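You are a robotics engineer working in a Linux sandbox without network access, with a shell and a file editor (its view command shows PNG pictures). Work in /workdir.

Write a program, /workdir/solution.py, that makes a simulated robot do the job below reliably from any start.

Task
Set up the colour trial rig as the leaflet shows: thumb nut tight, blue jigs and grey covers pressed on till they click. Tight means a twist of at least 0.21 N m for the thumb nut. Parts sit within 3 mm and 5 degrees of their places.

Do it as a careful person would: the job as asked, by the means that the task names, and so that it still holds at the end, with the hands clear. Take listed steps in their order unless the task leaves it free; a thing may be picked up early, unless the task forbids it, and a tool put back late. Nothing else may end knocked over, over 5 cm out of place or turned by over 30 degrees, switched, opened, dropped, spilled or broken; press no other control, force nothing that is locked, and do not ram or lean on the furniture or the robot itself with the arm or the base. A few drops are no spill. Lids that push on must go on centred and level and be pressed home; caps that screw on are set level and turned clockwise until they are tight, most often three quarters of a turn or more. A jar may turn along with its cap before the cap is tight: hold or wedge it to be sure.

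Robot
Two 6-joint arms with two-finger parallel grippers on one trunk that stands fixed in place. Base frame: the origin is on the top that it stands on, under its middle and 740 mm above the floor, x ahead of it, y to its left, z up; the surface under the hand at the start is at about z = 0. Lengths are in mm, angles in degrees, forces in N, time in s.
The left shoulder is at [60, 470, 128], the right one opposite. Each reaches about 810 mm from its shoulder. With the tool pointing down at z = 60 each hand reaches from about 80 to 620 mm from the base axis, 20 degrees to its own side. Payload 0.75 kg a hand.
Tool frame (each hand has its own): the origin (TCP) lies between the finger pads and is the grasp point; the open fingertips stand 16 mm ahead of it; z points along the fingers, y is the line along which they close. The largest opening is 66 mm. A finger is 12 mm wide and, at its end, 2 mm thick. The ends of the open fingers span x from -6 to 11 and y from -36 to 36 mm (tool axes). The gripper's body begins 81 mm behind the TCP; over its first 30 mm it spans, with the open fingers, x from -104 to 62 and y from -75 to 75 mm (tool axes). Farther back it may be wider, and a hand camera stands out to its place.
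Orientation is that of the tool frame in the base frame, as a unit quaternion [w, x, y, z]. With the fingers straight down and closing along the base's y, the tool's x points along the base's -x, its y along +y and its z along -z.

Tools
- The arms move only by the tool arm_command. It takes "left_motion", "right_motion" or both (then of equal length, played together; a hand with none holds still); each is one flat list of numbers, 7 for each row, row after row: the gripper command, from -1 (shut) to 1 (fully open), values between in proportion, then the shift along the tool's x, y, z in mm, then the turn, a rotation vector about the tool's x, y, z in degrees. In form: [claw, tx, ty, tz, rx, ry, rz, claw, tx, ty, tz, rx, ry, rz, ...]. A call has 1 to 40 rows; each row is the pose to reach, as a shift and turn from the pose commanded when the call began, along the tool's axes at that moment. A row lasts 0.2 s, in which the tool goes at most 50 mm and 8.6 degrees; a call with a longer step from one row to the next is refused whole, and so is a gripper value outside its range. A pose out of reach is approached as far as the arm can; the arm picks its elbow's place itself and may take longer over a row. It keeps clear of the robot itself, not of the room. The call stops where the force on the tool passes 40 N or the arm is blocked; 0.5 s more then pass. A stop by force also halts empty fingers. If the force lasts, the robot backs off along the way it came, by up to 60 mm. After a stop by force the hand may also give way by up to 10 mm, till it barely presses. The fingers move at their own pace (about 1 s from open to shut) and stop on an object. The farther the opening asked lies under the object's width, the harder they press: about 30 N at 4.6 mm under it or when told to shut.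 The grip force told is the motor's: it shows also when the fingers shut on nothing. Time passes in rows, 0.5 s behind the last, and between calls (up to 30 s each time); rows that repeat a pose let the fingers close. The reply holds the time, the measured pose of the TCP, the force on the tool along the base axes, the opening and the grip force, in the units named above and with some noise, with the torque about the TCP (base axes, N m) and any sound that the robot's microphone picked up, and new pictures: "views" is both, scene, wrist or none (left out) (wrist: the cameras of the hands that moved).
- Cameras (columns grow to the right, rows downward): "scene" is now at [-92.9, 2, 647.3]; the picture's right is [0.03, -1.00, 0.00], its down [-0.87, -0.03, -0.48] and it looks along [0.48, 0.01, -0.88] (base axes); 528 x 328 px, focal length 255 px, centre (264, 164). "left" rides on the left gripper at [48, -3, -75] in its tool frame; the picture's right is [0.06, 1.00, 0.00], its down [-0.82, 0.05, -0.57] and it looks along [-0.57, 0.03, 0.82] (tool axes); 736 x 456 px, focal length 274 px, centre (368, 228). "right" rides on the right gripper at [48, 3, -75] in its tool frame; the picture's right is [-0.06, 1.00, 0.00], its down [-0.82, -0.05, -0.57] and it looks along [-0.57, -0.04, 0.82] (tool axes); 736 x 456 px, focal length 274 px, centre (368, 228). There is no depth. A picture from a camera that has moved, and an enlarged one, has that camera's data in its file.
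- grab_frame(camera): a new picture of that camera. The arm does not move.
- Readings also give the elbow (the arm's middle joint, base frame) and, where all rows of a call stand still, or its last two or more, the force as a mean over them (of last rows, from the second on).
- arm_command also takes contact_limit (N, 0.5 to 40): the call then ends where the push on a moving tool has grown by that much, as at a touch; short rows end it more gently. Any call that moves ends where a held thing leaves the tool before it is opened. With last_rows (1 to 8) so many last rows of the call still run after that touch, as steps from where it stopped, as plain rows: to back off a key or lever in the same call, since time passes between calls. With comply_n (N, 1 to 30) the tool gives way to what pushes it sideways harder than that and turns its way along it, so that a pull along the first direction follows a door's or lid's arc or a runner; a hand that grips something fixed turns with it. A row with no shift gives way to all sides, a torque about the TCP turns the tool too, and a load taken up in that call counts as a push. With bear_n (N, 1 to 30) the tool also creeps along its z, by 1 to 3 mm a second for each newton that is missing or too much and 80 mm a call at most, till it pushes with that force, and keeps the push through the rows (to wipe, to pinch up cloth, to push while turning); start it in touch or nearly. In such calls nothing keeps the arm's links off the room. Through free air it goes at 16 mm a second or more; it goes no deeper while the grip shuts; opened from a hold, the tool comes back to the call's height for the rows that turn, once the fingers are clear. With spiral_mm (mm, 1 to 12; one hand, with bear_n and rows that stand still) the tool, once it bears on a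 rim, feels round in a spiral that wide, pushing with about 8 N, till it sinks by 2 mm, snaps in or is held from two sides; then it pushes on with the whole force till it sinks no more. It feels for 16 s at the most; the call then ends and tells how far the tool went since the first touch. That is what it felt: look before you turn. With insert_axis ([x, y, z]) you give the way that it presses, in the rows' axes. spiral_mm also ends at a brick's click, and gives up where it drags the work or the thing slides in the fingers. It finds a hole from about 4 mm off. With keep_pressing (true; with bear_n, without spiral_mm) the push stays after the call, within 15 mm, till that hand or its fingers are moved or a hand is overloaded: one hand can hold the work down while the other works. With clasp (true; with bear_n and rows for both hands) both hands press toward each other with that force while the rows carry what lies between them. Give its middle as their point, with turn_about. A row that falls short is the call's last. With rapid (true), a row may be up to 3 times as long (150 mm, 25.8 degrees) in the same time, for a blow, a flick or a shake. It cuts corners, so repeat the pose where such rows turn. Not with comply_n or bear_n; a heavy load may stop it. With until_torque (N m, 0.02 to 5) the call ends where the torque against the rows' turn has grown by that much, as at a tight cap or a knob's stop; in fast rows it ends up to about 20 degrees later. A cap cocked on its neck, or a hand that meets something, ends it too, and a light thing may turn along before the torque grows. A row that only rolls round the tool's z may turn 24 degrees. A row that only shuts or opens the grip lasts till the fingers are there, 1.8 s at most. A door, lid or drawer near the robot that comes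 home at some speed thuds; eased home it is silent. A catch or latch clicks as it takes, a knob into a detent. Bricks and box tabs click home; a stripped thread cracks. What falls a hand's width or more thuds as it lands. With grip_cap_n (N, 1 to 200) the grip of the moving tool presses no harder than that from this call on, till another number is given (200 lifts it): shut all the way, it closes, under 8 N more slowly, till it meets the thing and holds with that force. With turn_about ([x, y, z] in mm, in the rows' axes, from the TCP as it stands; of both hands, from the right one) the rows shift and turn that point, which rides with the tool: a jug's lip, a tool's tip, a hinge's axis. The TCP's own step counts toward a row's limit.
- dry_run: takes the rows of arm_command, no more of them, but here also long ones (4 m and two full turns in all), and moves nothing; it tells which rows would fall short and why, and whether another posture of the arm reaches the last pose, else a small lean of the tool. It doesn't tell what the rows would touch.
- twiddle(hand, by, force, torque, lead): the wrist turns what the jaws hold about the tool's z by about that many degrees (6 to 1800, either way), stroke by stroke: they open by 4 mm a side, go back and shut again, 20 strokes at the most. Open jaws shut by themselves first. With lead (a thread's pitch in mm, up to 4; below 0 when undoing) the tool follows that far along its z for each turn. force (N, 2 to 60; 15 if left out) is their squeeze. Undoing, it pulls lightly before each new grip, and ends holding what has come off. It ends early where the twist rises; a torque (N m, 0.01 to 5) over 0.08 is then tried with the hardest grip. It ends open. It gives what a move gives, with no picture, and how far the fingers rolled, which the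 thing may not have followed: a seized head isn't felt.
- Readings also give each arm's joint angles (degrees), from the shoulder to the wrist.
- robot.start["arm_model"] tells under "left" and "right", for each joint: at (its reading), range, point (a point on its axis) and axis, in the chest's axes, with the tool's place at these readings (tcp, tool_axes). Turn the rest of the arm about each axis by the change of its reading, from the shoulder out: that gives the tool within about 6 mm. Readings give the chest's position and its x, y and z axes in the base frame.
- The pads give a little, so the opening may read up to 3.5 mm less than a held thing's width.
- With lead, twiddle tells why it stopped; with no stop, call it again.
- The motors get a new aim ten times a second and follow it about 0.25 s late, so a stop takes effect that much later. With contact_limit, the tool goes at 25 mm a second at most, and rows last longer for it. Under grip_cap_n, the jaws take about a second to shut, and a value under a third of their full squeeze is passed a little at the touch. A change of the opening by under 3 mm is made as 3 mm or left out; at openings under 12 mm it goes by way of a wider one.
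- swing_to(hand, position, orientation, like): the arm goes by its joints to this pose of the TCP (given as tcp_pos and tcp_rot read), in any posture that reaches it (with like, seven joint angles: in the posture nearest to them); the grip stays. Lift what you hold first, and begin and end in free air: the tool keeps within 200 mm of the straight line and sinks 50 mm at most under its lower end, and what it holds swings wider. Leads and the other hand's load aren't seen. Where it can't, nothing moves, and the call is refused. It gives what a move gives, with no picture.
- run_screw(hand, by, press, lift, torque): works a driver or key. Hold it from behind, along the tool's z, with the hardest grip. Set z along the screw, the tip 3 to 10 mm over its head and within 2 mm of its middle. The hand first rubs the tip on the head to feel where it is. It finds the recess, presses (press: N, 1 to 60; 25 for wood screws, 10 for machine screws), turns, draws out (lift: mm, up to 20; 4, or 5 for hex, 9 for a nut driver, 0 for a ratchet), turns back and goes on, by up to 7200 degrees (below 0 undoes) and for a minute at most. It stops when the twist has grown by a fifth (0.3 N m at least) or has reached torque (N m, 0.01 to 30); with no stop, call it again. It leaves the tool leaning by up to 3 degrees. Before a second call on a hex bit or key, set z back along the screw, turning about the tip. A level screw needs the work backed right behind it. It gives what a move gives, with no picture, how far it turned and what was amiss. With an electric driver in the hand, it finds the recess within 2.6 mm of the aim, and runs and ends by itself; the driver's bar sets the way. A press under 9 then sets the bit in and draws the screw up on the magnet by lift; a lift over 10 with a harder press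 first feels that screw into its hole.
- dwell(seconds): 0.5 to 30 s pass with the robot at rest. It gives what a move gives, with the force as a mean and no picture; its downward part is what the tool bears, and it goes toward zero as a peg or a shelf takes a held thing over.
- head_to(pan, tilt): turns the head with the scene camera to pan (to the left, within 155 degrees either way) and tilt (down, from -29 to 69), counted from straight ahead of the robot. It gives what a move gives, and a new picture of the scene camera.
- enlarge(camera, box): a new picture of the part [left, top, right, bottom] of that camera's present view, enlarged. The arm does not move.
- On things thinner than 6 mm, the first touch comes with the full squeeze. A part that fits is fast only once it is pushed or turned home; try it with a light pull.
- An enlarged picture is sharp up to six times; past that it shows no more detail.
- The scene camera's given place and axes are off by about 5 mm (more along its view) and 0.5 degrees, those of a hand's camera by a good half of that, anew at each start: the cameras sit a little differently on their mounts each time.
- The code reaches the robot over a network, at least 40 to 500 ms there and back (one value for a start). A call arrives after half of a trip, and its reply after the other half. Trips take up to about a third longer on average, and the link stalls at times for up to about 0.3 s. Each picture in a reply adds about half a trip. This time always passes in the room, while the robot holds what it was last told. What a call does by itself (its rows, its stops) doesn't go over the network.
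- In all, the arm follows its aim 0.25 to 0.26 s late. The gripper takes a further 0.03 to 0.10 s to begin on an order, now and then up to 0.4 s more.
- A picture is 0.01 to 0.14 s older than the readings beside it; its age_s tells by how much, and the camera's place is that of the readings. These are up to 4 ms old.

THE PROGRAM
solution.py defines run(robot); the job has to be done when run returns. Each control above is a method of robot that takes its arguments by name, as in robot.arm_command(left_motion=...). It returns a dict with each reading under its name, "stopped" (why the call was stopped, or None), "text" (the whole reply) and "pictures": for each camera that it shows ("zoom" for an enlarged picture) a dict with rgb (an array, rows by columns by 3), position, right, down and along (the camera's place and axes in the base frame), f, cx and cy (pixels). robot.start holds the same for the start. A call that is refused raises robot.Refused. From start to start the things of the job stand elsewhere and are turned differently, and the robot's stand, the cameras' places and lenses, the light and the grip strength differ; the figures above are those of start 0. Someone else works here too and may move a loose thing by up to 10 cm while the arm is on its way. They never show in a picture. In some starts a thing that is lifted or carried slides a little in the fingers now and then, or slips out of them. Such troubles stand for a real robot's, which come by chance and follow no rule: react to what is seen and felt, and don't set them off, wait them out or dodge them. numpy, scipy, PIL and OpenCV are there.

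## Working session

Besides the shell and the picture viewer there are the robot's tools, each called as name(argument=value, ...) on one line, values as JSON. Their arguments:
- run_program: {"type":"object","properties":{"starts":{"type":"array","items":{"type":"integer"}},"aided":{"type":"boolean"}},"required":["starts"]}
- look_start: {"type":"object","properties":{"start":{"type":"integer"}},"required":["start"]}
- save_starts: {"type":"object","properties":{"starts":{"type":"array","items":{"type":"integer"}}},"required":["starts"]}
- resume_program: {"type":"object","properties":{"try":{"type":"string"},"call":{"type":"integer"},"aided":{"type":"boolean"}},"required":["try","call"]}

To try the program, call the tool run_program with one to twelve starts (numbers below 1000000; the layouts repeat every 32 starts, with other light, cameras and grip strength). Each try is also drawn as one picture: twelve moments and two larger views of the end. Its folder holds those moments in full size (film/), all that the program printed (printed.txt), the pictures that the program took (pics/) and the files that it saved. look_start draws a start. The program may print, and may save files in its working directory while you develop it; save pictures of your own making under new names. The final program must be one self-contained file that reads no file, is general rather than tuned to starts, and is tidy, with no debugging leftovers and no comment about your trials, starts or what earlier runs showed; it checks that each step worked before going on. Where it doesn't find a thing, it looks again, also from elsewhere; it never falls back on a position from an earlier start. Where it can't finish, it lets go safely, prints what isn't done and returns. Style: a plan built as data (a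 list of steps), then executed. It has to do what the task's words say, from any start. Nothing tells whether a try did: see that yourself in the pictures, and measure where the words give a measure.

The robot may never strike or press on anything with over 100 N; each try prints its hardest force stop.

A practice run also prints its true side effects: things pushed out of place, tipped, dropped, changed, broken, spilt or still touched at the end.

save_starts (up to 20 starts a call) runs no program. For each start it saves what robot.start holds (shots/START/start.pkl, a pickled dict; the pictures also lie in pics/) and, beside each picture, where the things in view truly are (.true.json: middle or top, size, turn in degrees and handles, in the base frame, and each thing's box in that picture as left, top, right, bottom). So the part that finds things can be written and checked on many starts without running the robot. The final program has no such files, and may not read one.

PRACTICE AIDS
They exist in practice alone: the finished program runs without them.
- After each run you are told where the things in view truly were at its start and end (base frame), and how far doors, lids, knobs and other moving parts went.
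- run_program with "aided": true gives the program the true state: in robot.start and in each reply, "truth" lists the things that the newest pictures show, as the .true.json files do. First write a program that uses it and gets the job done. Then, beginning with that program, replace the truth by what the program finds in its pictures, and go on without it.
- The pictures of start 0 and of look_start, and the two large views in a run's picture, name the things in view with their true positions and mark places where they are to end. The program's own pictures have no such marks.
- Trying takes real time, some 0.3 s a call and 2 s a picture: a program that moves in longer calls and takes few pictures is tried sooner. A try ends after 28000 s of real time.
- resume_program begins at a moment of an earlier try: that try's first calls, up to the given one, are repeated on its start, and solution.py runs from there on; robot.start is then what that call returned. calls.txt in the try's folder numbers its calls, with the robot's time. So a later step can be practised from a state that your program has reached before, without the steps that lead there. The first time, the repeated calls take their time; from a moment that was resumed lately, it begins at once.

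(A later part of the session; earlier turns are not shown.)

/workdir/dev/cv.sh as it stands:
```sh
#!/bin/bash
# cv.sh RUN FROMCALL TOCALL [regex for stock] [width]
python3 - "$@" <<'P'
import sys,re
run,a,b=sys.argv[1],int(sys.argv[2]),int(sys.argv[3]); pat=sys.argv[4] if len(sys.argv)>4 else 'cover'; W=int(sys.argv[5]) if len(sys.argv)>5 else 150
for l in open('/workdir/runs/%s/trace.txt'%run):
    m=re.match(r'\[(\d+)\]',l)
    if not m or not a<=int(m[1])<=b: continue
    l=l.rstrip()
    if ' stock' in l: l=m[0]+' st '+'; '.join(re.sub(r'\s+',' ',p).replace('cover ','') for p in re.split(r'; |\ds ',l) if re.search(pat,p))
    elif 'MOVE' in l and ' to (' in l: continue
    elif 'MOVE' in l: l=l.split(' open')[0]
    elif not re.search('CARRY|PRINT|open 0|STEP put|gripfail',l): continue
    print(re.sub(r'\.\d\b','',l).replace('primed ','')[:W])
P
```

run_program(starts=[64,71,73,78,79,81,82,83,84,85,106,97], aided=true)

```text
start 64: the program ran to its end; ended at 1868 s after 922 calls; force stops 0; side effects: none; picture: runs/038_start64/film.png
truly, at the start (base frame, mm): drive wheel middle [228.0, 205.0, 12.0], turned -20.0 degrees; spray shield middle [435.0, 223.0, 10.0], turned -2.0 degrees; wheel spindle middle [300.0, 390.0, 41.0], turned 118.0 degrees; drip cone middle [469.0, -65.0, 10.0], turned -49.0 degrees; wheel spindle middle [138.0, 262.0, 41.0], turned -170.0 degrees; drip cone middle [160.0, -61.0, 10.0], turned 20.0 degrees; wheel spindle middle [109.0, 98.0, 41.0], turned -74.0 degrees; drip cone middle [350.0, -211.0, 10.0], turned 166.0 degrees; wheel spindle middle [614.0, 316.0, 41.0], turned 70.0 degrees; drip cone middle [183.0, 88.0, 10.0], turned -50.0 degrees; thumb nut middle [212.0, 21.0, 8.0], turned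 163.0 degrees; trial jig middle [504.0, 87.0, 8.0], turned -43.0 degrees; primed cover middle [259.0, -108.0, 12.0], turned -170.0 degrees; trial jig middle [513.0, -449.0, 8.0], turned 133.0 degrees; primed cover middle [308.0, -461.0, 12.0], turned 0.0 degrees; trial jig middle [109.0, -179.0, 8.0], turned 68.0 degrees
truly, at the end (base frame, mm): spray shield middle [338.0, 20.0, 65.0], turned 0.0 degrees; wheel spindle middle [295.0, -23.0, 71.0], turned 71.0 degrees; drip cone middle [295.0, -22.0, 68.0], turned -6.0 degrees; wheel spindle middle [296.0, 63.0, 71.0], turned -158.0 degrees; drip cone middle [296.0, 63.0, 68.0], turned 35.0 degrees; drip cone middle [381.0, -22.0, 68.0], turned 179.0 degrees; wheel spindle middle [380.0, -22.0, 71.0], turned 22.0 degrees; drip cone middle [380.0, 62.0, 68.0], turned -19.0 degrees; thumb nut middle [338.0, 20.0, 82.0], turned 105.0 degrees; trial jig middle [295.0, -23.0, 130.0], turned -91.0 degrees; primed cover middle [295.0, -23.0, 168.0], turned 89.0 degrees; trial jig middle [380.0, -22.0, 130.0], turned -91.0 degrees; primed cover middle [380.0, -22.0, 168.0], turned 90.0 degrees; trial jig middle [296.0, 63.0, 130.0], turned -90.0 degrees; primed cover middle [381.0, 62.0, 168.0], turned -89.0 degrees; trial jig middle [381.0, 62.0, 130.0], turned -89.0 degrees
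Could not make room round the base: the left arm stopped: stopped in row 7 (left hand): th
Could not put on the drive wheel: the drive wheel was missed.
Could not put on the far left jig: the right arm stopped: stopped in row 14 (right hand): 
The rig is set up.

start 71: the program ran to its end; ended at 2281 s after 898 calls; force stops 0; side effects: none; picture: runs/038_start71/film.png
truly, at the start (base frame, mm): drive wheel middle [117.0, 199.0, 12.0], turned -124.0 degrees; spray shield middle [438.0, 245.0, 10.0], turned -90.0 degrees; wheel spindle middle [307.0, 338.0, 41.0], turned 103.0 degrees; drip cone middle [316.0, -177.0, 10.0], turned -150.0 degrees; wheel spindle middle [156.0, 324.0, 41.0], turned -25.0 degrees; drip cone middle [135.0, -183.0, 10.0], turned -1.0 degrees; wheel spindle middle [207.0, 410.0, 41.0], turned 130.0 degrees; drip cone middle [129.0, -88.0, 10.0], turned -93.0 degrees; wheel spindle middle [632.0, 358.0, 41.0], turned -82.0 degrees; drip cone middle [365.0, -456.0, 10.0], turned 142.0 degrees; thumb nut middle [292.0, 151.0, 8.0], turned -29.0 degrees; trial jig middle [209.0, -328.0, 8.0], turned 5.0 degrees; primed cover middle [471.0, -39.0, 12.0], turned 93.0 degrees; trial jig middle [462.0, 180.0, 13.0], turned -53.0 degrees; primed cover middle [552.0, -386.0, 12.0], turned 119.0 degrees; trial jig middle [441.0, -188.0, 18.0], turned 20.0 degrees
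truly, at the end (base frame, mm): spray shield middle [338.0, 19.0, 65.0], turned -90.0 degrees; wheel spindle middle [295.0, 63.0, 71.0], turned 92.0 degrees; drip cone middle [295.0, 62.0, 68.0], turned -105.0 degrees; wheel spindle middle [380.0, -23.0, 71.0], turned -21.0 degrees; drip cone middle [296.0, -23.0, 68.0], turned -15.0 degrees; wheel spindle middle [380.0, 62.0, 71.0], turned 102.0 degrees; drip cone middle [380.0, 62.0, 68.0], turned -64.0 degrees; wheel spindle middle [296.0, -23.0, 71.0], turned -128.0 degrees; drip cone middle [380.0, -22.0, 68.0], turned -160.0 degrees; thumb nut middle [338.0, 20.0, 82.0], turned -21.0 degrees; trial jig middle [380.0, -23.0, 130.0], turned -90.0 degrees; primed cover middle [295.0, 63.0, 168.0], turned 90.0 degrees; trial jig middle [380.0, 62.0, 130.0], turned -90.0 degrees; primed cover middle [296.0, -23.0, 168.0], turned 90.0 degrees; trial jig middle [296.0, -23.0, 130.0], turned -90.0 degrees; primed cover middle [380.0, 62.0, 168.0], turned -90.0 degrees
Could not put on the near left cover: the right arm stopped: stopped in row 3 (right hand)
The rig is set up.

start 73: the program ran to its end; ended at 2729 s after 1194 calls; force stops 0; side effects: none; picture: runs/038_start73/film.png
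truly, at the start (base frame, mm): drive wheel middle [160.0, 32.0, 12.0], turned -39.0 degrees; spray shield middle [434.0, 219.0, 10.0], turned -84.0 degrees; wheel spindle middle [297.0, 174.0, 41.0], turned -95.0 degrees; drip cone middle [595.0, -246.0, 10.0], turned 130.0 degrees; wheel spindle middle [145.0, 142.0, 41.0], turned -172.0 degrees; drip cone middle [488.0, -88.0, 10.0], turned -174.0 degrees; wheel spindle middle [293.0, 253.0, 41.0], turned -46.0 degrees; drip cone middle [458.0, 41.0, 10.0], turned 167.0 degrees; wheel spindle middle [638.0, 317.0, 41.0], turned 124.0 degrees; drip cone middle [174.0, -160.0, 10.0], turned 170.0 degrees; thumb nut middle [215.0, 141.0, 8.0], turned 53.0 degrees; trial jig middle [450.0, -378.0, 8.0], turned 89.0 degrees; primed cover middle [277.0, -118.0, 12.0], turned 126.0 degrees; trial jig middle [469.0, -242.0, 18.0], turned 75.0 degrees; primed cover middle [323.0, -300.0, 12.0], turned -80.0 degrees; trial jig middle [328.0, -131.0, 10.0], turned 131.0 degrees
truly, at the end (base frame, mm): spray shield middle [338.0, 21.0, 65.0], turned -90.0 degrees; drip cone middle [380.0, -23.0, 68.0], turned 170.0 degrees; wheel spindle middle [296.0, -22.0, 71.0], turned -164.0 degrees; drip cone middle [295.0, 62.0, 68.0], turned -158.0 degrees; drip cone middle [295.0, -22.0, 68.0], turned 91.0 degrees; wheel spindle middle [381.0, -23.0, 71.0], turned 94.0 degrees; thumb nut middle [338.0, 20.0, 82.0], turned 69.0 degrees; trial jig middle [381.0, 62.0, 130.0], turned -91.0 degrees; primed cover middle [296.0, -22.0, 168.0], turned 90.0 degrees; trial jig middle [381.0, -23.0, 130.0], turned -90.0 degrees; primed cover middle [295.0, 63.0, 168.0], turned -91.0 degrees; trial jig middle [296.0, -22.0, 130.0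], turned -90.0 degrees; primed cover middle [381.0, -23.0, 168.0], turned 90.0 degrees; trial jig middle [295.0, 63.0, 130.0], turned -90.0 degrees; primed cover middle [381.0, 62.0, 168.0], turned 89.0 degrees; side plate middle [277.0, 505.0, 22.0], turned -90.0 degrees
Could not put on the far left cover: the primed cover was missed.
Could not put on the far left cover: the primed cover was missed.
Could not put on the near right cover: the primed cover was missed.
Could not put on the near right cover: the primed cover was missed.
The rig is set up.

start 78: the program ran to its end; ended at 1717 s after 806 calls; force stops 0; side effects: none; picture: runs/038_start78/film.png
truly, at the start (base frame, mm): drive wheel middle [79.0, 177.0, 12.0], turned -1.0 degrees; spray shield middle [438.0, 45.0, 10.0], turned -90.0 degrees; wheel spindle middle [246.0, 70.0, 41.0], turned 178.0 degrees; drip cone middle [498.0, -223.0, 10.0], turned 131.0 degrees; wheel spindle middle [579.0, 192.0, 41.0], turned 53.0 degrees; drip cone middle [244.0, -41.0, 10.0], turned 129.0 degrees; wheel spindle middle [597.0, 109.0, 41.0], turned 169.0 degrees; drip cone middle [266.0, -379.0, 10.0], turned -122.0 degrees; wheel spindle middle [302.0, 161.0, 41.0], turned 170.0 degrees; drip cone middle [542.0, -611.0, 10.0], turned 81.0 degrees; thumb nut middle [516.0, -155.0, 8.0], turned -126.0 degrees; trial jig middle [217.0, -588.0, 8.0], turned 128.0 degrees; primed cover middle [227.0, -271.0, 12.0], turned -23.0 degrees; trial jig middle [373.0, -249.0, 49.0], turned 114.0 degrees; primed cover middle [94.0, -316.0, 12.0], turned 176.0 degrees; trial jig middle [426.0, -614.0, 8.0], turned 173.0 degrees
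truly, at the end (base frame, mm): drive wheel middle [338.0, -180.0, 42.0], turned -46.0 degrees; spray shield middle [339.0, -180.0, 65.0], turned -90.0 degrees; wheel spindle middle [381.0, -138.0, 71.0], turned 150.0 degrees; drip cone middle [381.0, -138.0, 68.0], turned 148.0 degrees; wheel spindle middle [295.0, -223.0, 71.0], turned 3.0 degrees; drip cone middle [296.0, -223.0, 68.0], turned 116.0 degrees; wheel spindle middle [295.0, -138.0, 71.0], turned 123.0 degrees; drip cone middle [380.0, -223.0, 68.0], turned -121.0 degrees; wheel spindle middle [380.0, -223.0, 71.0], turned 170.0 degrees; drip cone middle [296.0, -137.0, 68.0], turned 156.0 degrees; thumb nut middle [338.0, -180.0, 82.0], turned -135.0 degrees; trial jig middle [380.0, -223.0, 130.0], turned -91.0 degrees; primed cover middle [295.0, -223.0, 168.0], turned 90.0 degrees; trial jig middle [381.0, -138.0, 130.0], turned -90.0 degrees; primed cover middle [380.0, -223.0, 168.0], turned -91.0 degrees; trial jig middle [295.0, -138.0, 130.0], turned -89.0 degrees
The rig is set up.

start 79: the program ran to its end; ended at 2316 s after 933 calls; force stops 0; side effects: none; picture: runs/038_start79/film.png
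truly, at the start (base frame, mm): drive wheel middle [152.0, 114.0, 12.0], turned 100.0 degrees; spray shield middle [435.0, 231.0, 10.0], turned -90.0 degrees; wheel spindle middle [118.0, 246.0, 41.0], turned 5.0 degrees; drip cone middle [472.0, 65.0, 10.0], turned -89.0 degrees; wheel spindle middle [300.0, 168.0, 41.0], turned -90.0 degrees; drip cone middle [196.0, -5.0, 10.0], turned -52.0 degrees; wheel spindle middle [369.0, 376.0, 41.0], turned 179.0 degrees; drip cone middle [190.0, -69.0, 10.0], turned -6.0 degrees; wheel spindle middle [446.0, 414.0, 41.0], turned -143.0 degrees; drip cone middle [152.0, -197.0, 10.0], turned -5.0 degrees; thumb nut middle [253.0, 275.0, 8.0], turned -96.0 degrees; trial jig middle [354.0, -382.0, 8.0], turned -104.0 degrees; primed cover middle [319.0, -260.0, 12.0], turned -27.0 degrees; trial jig middle [596.0, -261.0, 8.0], turned -142.0 degrees; primed cover middle [109.0, -120.0, 12.0], turned -107.0 degrees; trial jig middle [437.0, -143.0, 14.0], turned -133.0 degrees
truly, at the end (base frame, mm): spray shield middle [338.0, 20.0, 65.0], turned -90.0 degrees; wheel spindle middle [381.0, -22.0, 71.0], turned 20.0 degrees; drip cone middle [380.0, 62.0, 68.0], turned -118.0 degrees; drip cone middle [296.0, 62.0, 68.0], turned -37.0 degrees; wheel spindle middle [380.0, 62.0, 71.0], turned 151.0 degrees; drip cone middle [380.0, -22.0, 68.0], turned -21.0 degrees; drip cone middle [295.0, -23.0, 68.0], turned -15.0 degrees; thumb nut middle [338.0, 20.0, 82.0], turned -108.0 degrees; trial jig middle [380.0, 62.0, 130.0], turned -90.0 degrees; primed cover middle [380.0, 62.0, 168.0], turned -90.0 degrees; trial jig middle [296.0, -23.0, 130.0], turned -90.0 degrees; primed cover middle [296.0, 62.0, 168.0],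 turned 89.0 degrees; trial jig middle [296.0, 62.0, 130.0], turned -91.0 degrees; primed cover middle [296.0, -23.0, 168.0], turned -90.0 degrees; trial jig middle [381.0, -22.0, 130.0], turned -88.0 degrees; primed cover middle [381.0, -22.0, 168.0], turned 92.0 degrees
Could not put on the near right jig: the right arm stopped: stopped in row 3 (right hand):
The rig is set up.

start 81: the program ran to its end; ended at 1777 s after 868 calls; force stops 0; side effects: none; picture: runs/038_start81/film.png
truly, at the start (base frame, mm): drive wheel middle [86.0, 108.0, 12.0], turned -87.0 degrees; spray shield middle [382.0, 254.0, 10.0], turned -98.0 degrees; wheel spindle middle [236.0, 293.0, 41.0], turned 89.0 degrees; drip cone middle [311.0, -271.0, 10.0], turned -44.0 degrees; wheel spindle middle [178.0, 191.0, 41.0], turned -4.0 degrees; drip cone middle [417.0, -97.0, 10.0], turned 124.0 degrees; wheel spindle middle [514.0, 399.0, 41.0], turned 61.0 degrees; drip cone middle [76.0, -315.0, 10.0], turned -16.0 degrees; wheel spindle middle [388.0, 428.0, 41.0], turned 180.0 degrees; drip cone middle [188.0, -383.0, 10.0], turned 152.0 degrees; thumb nut middle [447.0, -14.0, 8.0], turned 61.0 degrees; trial jig middle [269.0, -119.0, 11.0], turned 111.0 degrees; primed cover middle [564.0, -324.0, 12.0], turned 4.0 degrees; trial jig middle [467.0, -242.0, 13.0], turned -9.0 degrees; primed cover middle [138.0, -100.0, 12.0], turned -139.0 degrees; trial jig middle [542.0, -423.0, 8.0], turned -172.0 degrees
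truly, at the end (base frame, mm): spray shield middle [288.0, 21.0, 65.0], turned -179.0 degrees; drip cone middle [245.0, 62.0, 68.0], turned -14.0 degrees; wheel spindle middle [331.0, 62.0, 71.0], turned -4.0 degrees; drip cone middle [330.0, 62.0, 68.0], turned 139.0 degrees; wheel spindle middle [330.0, -23.0, 71.0], turned 22.0 degrees; drip cone middle [245.0, -23.0, 68.0], turned 18.0 degrees; drip cone middle [330.0, -22.0, 68.0], turned -73.0 degrees; thumb nut middle [288.0, 20.0, 82.0], turned 85.0 degrees; trial jig middle [245.0, -22.0, 130.0], turned -89.0 degrees; primed cover middle [245.0, -22.0, 168.0], turned -90.0 degrees; trial jig middle [330.0, -23.0, 130.0], turned -89.0 degrees; primed cover middle [330.0, -23.0, 168.0], turned 90.0 degrees; trial jig middle [246.0, 62.0, 130.0], turned -90.0 degrees; primed cover middle [331.0, 62.0, 168.0], turned -89.0 degrees; trial jig middle [331.0, 62.0, 130.0], turned -89.0 degrees; primed cover middle [246.0, 62.0, 168.0], turned 90.0 degrees
Could not put on the far right cover: the primed cover was missed.
The rig is set up.

start 82: the program ran to its end; ended at 1782 s after 825 calls; force stops 0; side effects: none; picture: runs/038_start82/film.png
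truly, at the start (base frame, mm): drive wheel middle [274.0, 117.0, 12.0], turned -176.0 degrees; spray shield middle [433.0, 161.0, 10.0], turned -96.0 degrees; wheel spindle middle [194.0, 158.0, 41.0], turned -6.0 degrees; drip cone middle [478.0, -158.0, 10.0], turned 69.0 degrees; wheel spindle middle [110.0, 316.0, 41.0], turned 87.0 degrees; drip cone middle [194.0, -26.0, 10.0], turned -129.0 degrees; wheel spindle middle [215.0, 298.0, 41.0], turned 21.0 degrees; drip cone middle [237.0, -421.0, 10.0], turned 153.0 degrees; wheel spindle middle [622.0, 220.0, 41.0], turned 85.0 degrees; drip cone middle [205.0, -161.0, 10.0], turned -39.0 degrees; thumb nut middle [494.0, 7.0, 8.0], turned 167.0 degrees; trial jig middle [157.0, -294.0, 8.0], turned 128.0 degrees; primed cover middle [272.0, -346.0, 12.0], turned -141.0 degrees; trial jig middle [560.0, -480.0, 8.0], turned -156.0 degrees; primed cover middle [365.0, -267.0, 12.0], turned 51.0 degrees; trial jig middle [255.0, -517.0, 8.0], turned -25.0 degrees
truly, at the end (base frame, mm): spray shield middle [338.0, -80.0, 65.0], turned -91.0 degrees; wheel spindle middle [380.0, -38.0, 71.0], turned -37.0 degrees; drip cone middle [381.0, -122.0, 68.0], turned 81.0 degrees; wheel spindle middle [295.0, -123.0, 71.0], turned -63.0 degrees; wheel spindle middle [295.0, -37.0, 71.0], turned 4.0 degrees; drip cone middle [296.0, -38.0, 68.0], turned -162.0 degrees; wheel spindle middle [381.0, -123.0, 71.0], turned 54.0 degrees; drip cone middle [295.0, -123.0, 68.0], turned -39.0 degrees; thumb nut middle [338.0, -80.0, 82.0], turned 158.0 degrees; trial jig middle [295.0, -37.0, 130.0], turned -90.0 degrees; primed cover middle [295.0, -37.0, 168.0], turned -90.0 degrees; trial jig middle [295.0, -123.0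, 130.0], turned -91.0 degrees; primed cover middle [295.0, -123.0, 168.0], turned -92.0 degrees; trial jig middle [381.0, -123.0, 130.0], turned -90.0 degrees; primed cover middle [380.0, -38.0, 168.0], turned 90.0 degrees; trial jig middle [380.0, -38.0, 130.0], turned -90.0 degrees
The rig is set up.

start 83: the program ran to its end; ended at 1915 s after 878 calls; force stops 0; side effects: none; picture: runs/038_start83/film.png
truly, at the start (base frame, mm): drive wheel middle [165.0, 33.0, 12.0], turned 105.0 degrees; spray shield middle [422.0, 220.0, 10.0], turned -95.0 degrees; wheel spindle middle [229.0, 422.0, 41.0], turned -109.0 degrees; drip cone middle [482.0, 43.0, 10.0], turned 121.0 degrees; wheel spindle middle [629.0, 362.0, 41.0], turned 44.0 degrees; drip cone middle [289.0, 187.0, 10.0], turned 16.0 degrees; wheel spindle middle [427.0, 370.0, 41.0], turned 82.0 degrees; drip cone middle [194.0, 158.0, 10.0], turned -137.0 degrees; wheel spindle middle [285.0, 264.0, 41.0], turned 153.0 degrees; drip cone middle [635.0, -300.0, 10.0], turned 13.0 degrees; thumb nut middle [404.0, -90.0, 8.0], turned -43.0 degrees; trial jig middle [179.0, -87.0, 8.0], turned 170.0 degrees; primed cover middle [261.0, -197.0, 12.0], turned -28.0 degrees; trial jig middle [340.0, -137.0, 8.0], turned -112.0 degrees; primed cover middle [275.0, -410.0, 12.0], turned 21.0 degrees; trial jig middle [446.0, -408.0, 8.0], turned 24.0 degrees
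truly, at the end (base frame, mm): spray shield middle [339.0, 20.0, 65.0], turned 180.0 degrees; drip cone middle [296.0, 63.0, 68.0], turned 106.0 degrees; wheel spindle middle [380.0, -23.0, 71.0], turned 0.0 degrees; drip cone middle [296.0, -22.0, 68.0], turned 2.0 degrees; drip cone middle [381.0, -22.0, 68.0], turned 58.0 degrees; thumb nut middle [338.0, 20.0, 82.0], turned -53.0 degrees; trial jig middle [380.0, 63.0, 130.0], turned -90.0 degrees; primed cover middle [296.0, 62.0, 168.0], turned -90.0 degrees; trial jig middle [296.0, 62.0, 130.0], turned -90.0 degrees; primed cover middle [380.0, -23.0, 168.0], turned 89.0 degrees; trial jig middle [380.0, -23.0, 130.0], turned -91.0 degrees; primed cover middle [380.0, 63.0, 168.0], turned -90.0 degrees; trial jig middle [296.0, -23.0, 130.0], turned -90.0 degrees; primed cover middle [296.0, -23.0, 168.0], turned 90.0 degrees; side plate middle [277.0, 505.0, 22.0], turned -90.0 degrees; white bonnet middle [113.0, -615.0, 30.0], turned 90.0 degrees
Could not put on the near right jig: the trial jig was missed.
The rig is set up.

start 84: the program ran to its end; ended at 1861 s after 871 calls; force stops 0; side effects: none; picture: runs/038_start84/film.png
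truly, at the start (base frame, mm): drive wheel middle [251.0, 210.0, 12.0], turned 93.0 degrees; spray shield middle [436.0, 239.0, 10.0], turned -98.0 degrees; wheel spindle middle [135.0, 328.0, 41.0], turned 34.0 degrees; drip cone middle [179.0, 7.0, 10.0], turned -120.0 degrees; wheel spindle middle [262.0, 298.0, 41.0], turned 82.0 degrees; drip cone middle [194.0, -158.0, 10.0], turned -25.0 degrees; wheel spindle middle [123.0, 131.0, 41.0], turned -56.0 degrees; drip cone middle [642.0, -281.0, 10.0], turned -85.0 degrees; wheel spindle middle [481.0, 439.0, 41.0], turned -2.0 degrees; drip cone middle [234.0, 121.0, 10.0], turned -154.0 degrees; thumb nut middle [507.0, 109.0, 8.0], turned -141.0 degrees; trial jig middle [454.0, -411.0, 8.0], turned 3.0 degrees; primed cover middle [150.0, -336.0, 12.0], turned 93.0 degrees; trial jig middle [165.0, -103.0, 8.0], turned -77.0 degrees; primed cover middle [385.0, -451.0, 12.0], turned 74.0 degrees; trial jig middle [513.0, -419.0, 8.0], turned 175.0 degrees
truly, at the end (base frame, mm): spray shield middle [339.0, 20.0, 65.0], turned -90.0 degrees; wheel spindle middle [296.0, -23.0, 71.0], turned 38.0 degrees; drip cone middle [296.0, 63.0, 68.0], turned -105.0 degrees; wheel spindle middle [296.0, 62.0, 71.0], turned -39.0 degrees; drip cone middle [296.0, -22.0, 68.0], turned -40.0 degrees; wheel spindle middle [380.0, -23.0, 71.0], turned -107.0 degrees; drip cone middle [380.0, 62.0, 68.0], turned 175.0 degrees; thumb nut middle [338.0, 20.0, 82.0], turned -154.0 degrees; trial jig middle [380.0, -23.0, 130.0], turned -89.0 degrees; primed cover middle [380.0, 62.0, 168.0], turned -88.0 degrees; trial jig middle [380.0, 62.0, 130.0], turned -89.0 degrees; primed cover middle [296.0, -23.0, 168.0],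 turned 90.0 degrees; trial jig middle [296.0, 62.0, 130.0], turned -90.0 degrees; primed cover middle [296.0, 62.0, 168.0], turned -90.0 degrees; trial jig middle [296.0, -23.0, 130.0], turned -90.0 degrees; primed cover middle [380.0, -23.0, 168.0], turned 91.0 degrees
The rig is set up.

start 85: the program ran to its end; ended at 1637 s after 695 calls; force stops 0; side effects: none; picture: runs/038_start85/film.png
truly, at the start (base frame, mm): drive wheel middle [146.0, -74.0, 12.0], turned 178.0 degrees; spray shield middle [425.0, 183.0, 10.0], turned -79.0 degrees; wheel spindle middle [145.0, 352.0, 41.0], turned -33.0 degrees; drip cone middle [600.0, 196.0, 10.0], turned 131.0 degrees; wheel spindle middle [279.0, 226.0, 41.0], turned 132.0 degrees; drip cone middle [593.0, -386.0, 10.0], turned 145.0 degrees; wheel spindle middle [277.0, 306.0, 41.0], turned 103.0 degrees; drip cone middle [270.0, -461.0, 10.0], turned -169.0 degrees; wheel spindle middle [148.0, 92.0, 41.0], turned -102.0 degrees; drip cone middle [346.0, -367.0, 10.0], turned -91.0 degrees; thumb nut middle [310.0, 34.0, 8.0], turned -31.0 degrees; trial jig middle [217.0, -171.0, 8.0], turned -100.0 degrees; primed cover middle [89.0, -297.0, 12.0], turned 175.0 degrees; trial jig middle [184.0, -332.0, 8.0], turned -112.0 degrees; primed cover middle [403.0, -501.0, 12.0], turned 4.0 degrees; trial jig middle [440.0, -202.0, 12.0], turned -43.0 degrees
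truly, at the end (base frame, mm): spray shield middle [339.0, -80.0, 65.0], turned -90.0 degrees; wheel spindle middle [296.0, -123.0, 71.0], turned 156.0 degrees; drip cone middle [296.0, -123.0, 68.0], turned 102.0 degrees; wheel spindle middle [296.0, -37.0, 71.0], turned 118.0 degrees; drip cone middle [381.0, -123.0, 68.0], turned -67.0 degrees; wheel spindle middle [381.0, -122.0, 71.0], turned 28.0 degrees; drip cone middle [380.0, -37.0, 68.0], turned -123.0 degrees; wheel spindle middle [381.0, -37.0, 71.0], turned -131.0 degrees; drip cone middle [296.0, -37.0, 68.0], turned -48.0 degrees; thumb nut middle [338.0, -80.0, 82.0], turned 8.0 degrees; trial jig middle [381.0, -37.0, 130.0], turned -90.0 degrees; primed cover middle [89.0, -297.0, 12.0], turned 175.0 degrees; trial jig middle [296.0, -37.0, 130.0], turned -90.0 degrees; primed cover middle [403.0, -501.0, 12.0], turned 4.0 degrees; trial jig middle [381.0, -122.0, 130.0], turned -89.0 degrees; primed cover middle [315.0, -297.0, 12.0], turned -27.0 degrees
Could not put on the near right jig: no way to take a trial jig.
Could not put on the near right jig: no way to take a trial jig.
Could not put on the near right jig: no way to take a trial jig.
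Could not put on the near right jig: no way to take a trial jig.
Not done: put on the near right jig; turn the near right jig; press home the near right ji

start 106: the program ran to its end; ended at 2073 s after 844 calls; force stops 0; side effects: none; picture: runs/038_start106/film.png
truly, at the start (base frame, mm): drive wheel middle [109.0, -62.0, 12.0], turned -112.0 degrees; spray shield middle [445.0, 146.0, 10.0], turned -93.0 degrees; wheel spindle middle [120.0, 333.0, 41.0], turned -115.0 degrees; drip cone middle [502.0, -114.0, 10.0], turned -71.0 degrees; wheel spindle middle [287.0, 92.0, 41.0], turned -179.0 degrees; drip cone middle [157.0, -165.0, 10.0], turned -154.0 degrees; wheel spindle middle [349.0, 312.0, 41.0], turned 6.0 degrees; drip cone middle [362.0, -335.0, 10.0], turned 89.0 degrees; wheel spindle middle [583.0, 235.0, 41.0], turned -164.0 degrees; drip cone middle [254.0, -233.0, 10.0], turned 52.0 degrees; thumb nut middle [482.0, -14.0, 8.0], turned 23.0 degrees; trial jig middle [243.0, -479.0, 8.0], turned 32.0 degrees; primed cover middle [212.0, -60.0, 12.0], turned 128.0 degrees; trial jig middle [522.0, -539.0, 8.0], turned 118.0 degrees; primed cover middle [208.0, -561.0, 12.0], turned 74.0 degrees; trial jig middle [575.0, -402.0, 8.0], turned -112.0 degrees
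truly, at the end (base frame, mm): drive wheel middle [338.0, -80.0, 42.0], turned -142.0 degrees; spray shield middle [339.0, -80.0, 65.0], turned -91.0 degrees; wheel spindle middle [295.0, -123.0, 71.0], turned 80.0 degrees; drip cone middle [296.0, -122.0, 68.0], turned -57.0 degrees; drip cone middle [381.0, -38.0, 68.0], turned -171.0 degrees; wheel spindle middle [380.0, -123.0, 71.0], turned -82.0 degrees; drip cone middle [380.0, -123.0, 68.0], turned 105.0 degrees; drip cone middle [296.0, -38.0, 68.0], turned 65.0 degrees; thumb nut middle [338.0, -80.0, 82.0], turned 12.0 degrees; trial jig middle [380.0, -123.0, 130.0], turned -89.0 degrees; primed cover middle [295.0, -123.0, 168.0], turned 90.0 degrees; trial jig middle [295.0, -37.0, 130.0], turned -90.0 degrees; primed cover middle [380.0, -123.0, 168.0], turned 90.0 degrees; trial jig middle [295.0, -123.0, 130.0], turned -90.0 degrees; primed cover middle [380.0, -38.0, 168.0], turned -90.0 degrees; trial jig middle [380.0, -38.0, 130.0], turned -91.0 degrees
The rig is set up.

start 97: the program ran to its end; ended at 2443 s after 957 calls; force stops 0; side effects: none; picture: runs/038_start97/film.png
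truly, at the start (base frame, mm): drive wheel middle [174.0, 94.0, 12.0], turned 66.0 degrees; spray shield middle [371.0, 256.0, 10.0], turned -13.0 degrees; wheel spindle middle [189.0, 417.0, 41.0], turned 73.0 degrees; drip cone middle [493.0, 71.0, 10.0], turned 10.0 degrees; wheel spindle middle [169.0, 296.0, 41.0], turned -95.0 degrees; drip cone middle [311.0, -317.0, 10.0], turned -45.0 degrees; wheel spindle middle [463.0, 424.0, 41.0], turned -96.0 degrees; drip cone middle [223.0, -73.0, 10.0], turned -78.0 degrees; wheel spindle middle [642.0, 338.0, 41.0], turned -106.0 degrees; drip cone middle [144.0, -311.0, 10.0], turned 108.0 degrees; thumb nut middle [500.0, -63.0, 8.0], turned -51.0 degrees; trial jig middle [506.0, -385.0, 8.0], turned -86.0 degrees; primed cover middle [256.0, -426.0, 12.0], turned -41.0 degrees; trial jig middle [282.0, -154.0, 8.0], turned -161.0 degrees; primed cover middle [346.0, -444.0, 12.0], turned -136.0 degrees; trial jig middle [569.0, -308.0, 8.0], turned -64.0 degrees
truly, at the end (base frame, mm): spray shield middle [338.0, 20.0, 65.0], turned -90.0 degrees; drip cone middle [295.0, 62.0, 68.0], turned -125.0 degrees; wheel spindle middle [380.0, -23.0, 71.0], turned -136.0 degrees; drip cone middle [296.0, -22.0, 68.0], turned 152.0 degrees; thumb nut middle [338.0, 20.0, 82.0], turned -33.0 degrees; trial jig middle [296.0, -22.0, 130.0], turned -90.0 degrees; primed cover middle [296.0, -22.0, 168.0], turned -90.0 degrees; trial jig middle [295.0, 62.0, 130.0], turned -89.0 degrees; primed cover middle [380.0, 63.0, 168.0], turned -90.0 degrees; primed cover middle [295.0, 62.0, 168.0], turned -90.0 degrees; trial jig middle [380.0, 63.0, 130.0], turned -90.0 degrees; primed cover middle [380.0, -23.0, 168.0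], turned 91.0 degrees; side plate middle [277.0, 505.0, 22.0], turned -90.0 degrees; white bonnet middle [113.0, -615.0, 30.0], turned 90.0 degrees; side plate middle [323.0, 505.0, 22.0], turned -90.0 degrees; plate rest middle [323.0, 505.0, 13.0], turned -90.0 degrees
Could not put on the near right spindle: the left arm stopped: stopped in row 3 (left hand
Could not put on the near right jig: the right arm stopped: stopped in row 5 (right hand):
Could not put on the near right cover: the right arm stopped: stopped in row 29 (right han
Could not put on the near right cover: the right hand does not get to its place.
The rig is set up.
```

```bash
cd /workdir; grep -E "STEP put_on.*jig|MOVE.*jig|MOVE none|PRINT|CARRY" runs/038_start85/trace.txt | cut -c1-170 | head -30; grep " stock" runs/038_start85/trace.txt | tail -3 | cut -c1-300; ls runs/038_start85/v_* | tail -4
```

```text
[378] STEP put_on far left jig cpu 71
[378] MOVE 0.7s trial jig [ 219. -170.    8.] right final cost 4.5 grasp 1 open 26.3 26.3 [ 87.   8. 122. -43.  62. -58.] [ 36.  32.  67.  51.  81. -93.]
[426] STEP put_on near left jig cpu 75
[426] MOVE 22.0s trial jig [ 188. -329.    8.] right to (130.0 -202.0 6.3 | tilt 87.4 yaw 180.0) cost 8.4 grasp 27 open 26.3 26.3 [  41.  -21.  141.    3.   61. -119.] [ 
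[426] CARRY trial jig right grasp 27 (234.6 -347.5 6.1 | tilt 87.3 yaw -111.5) to (130.0 -202.0 6.3 | tilt 87.4 yaw 180.0)
[441] MOVE 0.6s trial jig [ 130. -153.    9.] right final cost 3.8 grasp 1 open 26.3 26.3 [ 81.  31.  86.  -5. 101.  -8.] [ 48.   6. 107.  54.  40. -76.]
[490] STEP put_on far right jig cpu 103
[490] MOVE 13.2s trial jig [ 439. -200.   13.] right to (105.0 -155.3 6.3 | tilt 87.4 yaw 150.0) cost 10.4 grasp 84 open 48.75122392509681 42.75122392509681 [ 37.   9. 10
[490] CARRY trial jig right grasp 84 (473.6 -165.1 5.7 | tilt 82.1 yaw -43.2) to (105.0 -155.3 6.3 | tilt 87.4 yaw 150.0)
[506] MOVE 0.6s trial jig [ 130. -114.    9.] right final cost 3.5 grasp 1 open 26.3 26.3 [ 73.  37.  74.   8. 105.  13.] [  28.   31.   68.   48.   97. -108.]
[551] STEP put_on near right jig cpu 124
[551] MOVE 9.0s trial jig [469. -65.   9.] right to (105.0 -155.3 6.3 | tilt 87.4 yaw 150.0) cost 12.5 grasp 84 open 42.75122392509681 42.75122392509681 [34. 38. 64. 15. 
[551] CARRY trial jig right grasp 84 (469.6 -15.2 6.4 | tilt 87.5 yaw -0.2) to (105.0 -155.3 6.3 | tilt 87.4 yaw 150.0)
[553] MOVE none
[553] MOVE none
[553] PRINT Could not put on the near right jig: no way to take a trial jig.
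[569] STEP put_on near right jig cpu 140
[569] MOVE 8.6s trial jig [469. -65.   9.] right to (105.0 -155.3 6.3 | tilt 87.4 yaw 150.0) cost 12.5 grasp 84 open 42.75122392509681 42.75122392509681 [34. 38. 64. 15. 
[569] CARRY trial jig right grasp 84 (469.6 -15.2 6.4 | tilt 87.5 yaw -0.2) to (105.0 -155.3 6.3 | tilt 87.4 yaw 150.0)
[571] MOVE none
[571] MOVE none
[571] PRINT Could not put on the near right jig: no way to take a trial jig.
[587] STEP put_on near right jig cpu 155
[587] MOVE 8.9s trial jig [469. -65.   9.] right to (105.0 -155.3 6.3 | tilt 87.4 yaw 150.0) cost 12.1 grasp 84 open 48.75122392509681 42.75122392509681 [34. 38. 63. 15. 
[587] CARRY trial jig right grasp 84 (469.5 -15.2 6.3 | tilt 87.5 yaw -0.1) to (105.0 -155.3 6.3 | tilt 87.4 yaw 150.0)
[589] MOVE none
[589] MOVE none
[589] PRINT Could not put on the near right jig: no way to take a trial jig.
[605] STEP put_on near right jig cpu 170
[605] MOVE 7.6s trial jig [469. -65.   9.] right to (105.0 -155.3 6.3 | tilt 87.4 yaw 150.0) cost 12.4 grasp 84 open 42.75122392509681 42.75122392509681 [34. 37. 64. 15. 
[677]  stock 4.9s cover 0.81 [ 504 -507   13] t90 d0.0; cover 0.79 [  96 -295   12] t90 d0.1; cover 0.78 [ 318 -300   12] t90 d0.0; jig 0.78 [469 -65   9] t87 NEW; cover 0.73 [ 407 -503   12] t90 d0.0
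[679]  stock 0.7s jig 0.88 [472 -67   8] t88 d2.9
[695]  stock 5.6s cover 0.81 [ 504 -507   13] t90 d0.0; cover 0.80 [ 318 -300   12] t90 d0.0; cover 0.79 [  96 -295   12] t90 d0.1; jig 0.80 [469 -65   9] t87 NEW; cover 0.75 [ 407 -503   12] t90 d0.0
runs/038_start85/v_0661_stock.jpg
runs/038_start85/v_0677_stock.jpg
runs/038_start85/v_0679_stock.jpg
runs/038_start85/v_0695_stock.jpg
```

```bash
cd /workdir; n=$(grep -m1 "STEP put_on far left cover" runs/038_start73/trace.txt | cut -d']' -f1 | tr -d '['); bash dev/cv.sh 038_start73 $n 1200 cover 130 | head -80
```

```text
[632] STEP put_on far left cover cpu 134
[632] CARRY cover right grasp 8 (119 -80 12 | tilt 90 yaw 166) to (147 -27 4 | tilt 22 yaw 30)
[634] st 0.75 [125 -67 13] t90 d2
[640]   open 0 -> 0  19N moved [-0.   1  6]
[640] PRINT Could not put on the far left cover: the cover was missed.
[657] st 0.89 [ 315 -299 14] t91 d2; 0.86 [ 92 -311 13] t90 d0; 0.83 [125 -67 13] t90 d0; 0.82 [ 273 -120 12] t90 d0
[657] STEP put_on far left cover cpu 151
[657] CARRY cover right grasp 9 (120 -82 12 | tilt 90 yaw 165) to (150 -146 4 | tilt 22 yaw 0)
[659] st 0.70 [123 -73 13] t90 d6
[664]   open 0 -> 0  18N moved [0 0 6]
[664] PRINT Could not put on the far left cover: the cover was missed.
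[681] st 0.89 [ 314 -298 14] t91 d0; 0.85 [ 92 -311 13] t90 d0; 0.83 [ 273 -120 12] t90 d0; 0.81 [123 -73 13] t90 d0
[681] STEP put_on far left cover cpu 166
[681] CARRY cover left grasp 9 (118 -87 12 | tilt 90 yaw 164) to (150 81 4 | tilt 22 yaw 180)
[683] st 0.84 [120 -76 14] t112 d4
[683] CARRY cover left grasp 73 (116 -90 19 | tilt 112 yaw 165) to (134 -32 12 | tilt 90 yaw 90)
[685] st 0.86 [120 -75 14] t110 d0
[689]   open 0 -> 28  31N moved [-0 -1.   0]
[698] st 0.84 [149 -31 14] t89 d1
[698] CARRY cover right grasp 9 (98 -325 12 | tilt 89 yaw -155) to (150 -166 4 | tilt 22 yaw 0)
[701] st 0.76 [ 92 -314 13] t90 d3
[705]   open 0 -> 34  31N moved [ 0 -0 -0]
[714] st 0.68 [ 149 -164 16] t0 d3
[714] MOVE 0.2s cover [ 149. -164.   16.] right final cost 6 grasp 7
[716] st 0.00 [ 149 -164 16] t0 d0
[716] MOVE 0.2s cover [ 149. -164.   16.] right final cost 6 grasp 7
[719] st 0.76 [ 147 -164 16] t0 d2
[723]   open 0 -> 23  31N moved [ 0 -0.  -0]
[743]   open 0 -> 23  31N moved [-0.  -0 -2]
[748] STEP put_on near left cover cpu 198
[748] CARRY cover right grasp 9 (329 -295 14 | tilt 90 yaw -79) to (315 -249 4 | tilt 22 yaw -60)
[751] st 0.86 [ 317 -302 14] t96 d5
[755]   open 0 -> 33  30N moved [0.  0 0. ]
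[764] st 0.83 [ 313 -250 16] t0 d2
[764] MOVE 0.2s cover [ 313. -250.   16.] right final cost 4 grasp 6
[766] st 0.79 [ 314 -248 16] t0 d2
[770]   open 0 -> 23  31N moved [-0  0 -0]
[793]   open 0 -> 23  31N moved [ 0  0.  -0]
[798] STEP put_on far right cover cpu 216
[798] CARRY cover left grasp 73 (133 -31 13 | tilt 89 yaw 90) to (150 -48 12 | tilt 90 yaw 180)
[800] st 0.88 [149 -33 13] t90 d1
[807]   open 0 -> 28  30N moved [ 0.  -0  0]
[816] st 0.86 [148 -33 13] t90 d1
[816] CARRY cover right grasp 8 (147 -49 12 | tilt 90 yaw 179) to (147 -27 4 | tilt 22 yaw 30)
[819] st 0.74 [149 -35 12] t90 d1
[827]   open 0 -> 34  31N moved [ 0 -0  0]
[836] st 0.66 [146 -28 16] t0 d2
[836] MOVE 0.4s cover [146. -28.  16.] right final cost 3 grasp 4
[838] st 0.78 [146 -30 15] t0 d1
[842]   open 0 -> 23  31N moved [ 0 -0 -0]
[865]   open 0 -> 23  32N moved [-0 -0  0]
[870] STEP put_on near right cover cpu 359
[870] CARRY cover right grasp 74 (260 -128 12 | tilt 89 yaw 126) to (130 -148 12 | tilt 90 yaw 180)
[872] st 0.89 [ 273 -119 15] t89 d2
[876]   open 0 -> 30  31N moved [-0  0 -0]
[885] st 0.79 [ 127 -133 12] t90 d3
[885] CARRY cover right grasp 8 (126 -148 12 | tilt 90 yaw 178) to (150 -86 4 | tilt 22 yaw 0)
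[887] st 0.78 [ 127 -133 13] t91 d0
[891]   open 0 -> 34  31N moved [ 0  0 -0]
[900] st 0.78 [ 152 -118 14] t116 NEW GONE cover
[900] st 0.83 [ 152 -118 14] t116 d0
[900] CARRY cover right grasp 76 (152 -103 21 | tilt 115 yaw 0) to (142 -78 21 | tilt 90 yaw 30)
[902] st 0.83 [ 153 -120 14] t112 d2
[907]   open 0 -> 33  31N moved [-0 -1 -0]
[916] st 0.69 [ 160 -101 14] t135 d12
[916] CARRY cover right grasp 76 (154 -91 25 | tilt 135 yaw 30) to (135 -92 19 | tilt 112 yaw 90)
[918] st 0.82 [ 159 -101 15] t144 d1
[923]   open 0 -> 33  31N moved [-0  0  0]
[932] st 0.79 [150 -91 14] t111 d0
[932] CARRY cover right grasp 72 (135 -91 19 | tilt 111 yaw 90) to (134 27 12 | tilt 90 yaw 90)
[934] st 0.74 [152 -93 16] t111 d3
[939]   open 0 -> 30  31N moved [-0 -0 -0]
[948] st 0.74 [149 29 13] t90 d3
[948] CARRY cover left grasp 73 (133 29 12 | tilt 90 yaw 89) to (150 43 12 | tilt 90 yaw 0)
[951] st 0.88 [149 32 13] t90 d3
[955]   open 0 -> 28  31N moved [-0  0 -0]
[964] st 0.87 [150 28 13] t90 d1
[964] CARRY cover left grasp 8 (149 43 12 | tilt 90 yaw 0) to (150 141 4 | tilt 22 yaw 180)
[966] st 0.86 [150 26 12] t90 d1
[966] CARRY cover left grasp 70 (149 42 12 | tilt 90 yaw 0) to (157 41 12 | tilt 90 yaw -30)
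```

```bash
cd /workdir && ls && wc -l src/*.py && ls runs | tail -30
```

```text
dev
pics
runs
shots
solution.py
src
start0
    96 src/a_geometry.py
   108 src/b_shapes.py
   187 src/c_parts.py
   194 src/d_vision.py
   257 src/e_arm.py
    86 src/f_calibration.py
   298 src/g_planning.py
   309 src/h_survey.py
   260 src/i_cell.py
   210 src/j_skills.py
   287 src/k_assembly.py
   102 src/l_plan.py
  2394 total
036_start44
036_start45
036_start46
036_start47
036_start48
036_start49
037_start65
037_start66
037_start67
037_start68
037_start69
037_start70
037_start72
037_start74
037_start75
037_start76
037_start77
037_start80
038_start106
038_start64
038_start71
038_start73
038_start78
038_start79
038_start81
038_start82
038_start83
038_start84
038_start85
038_start97
```

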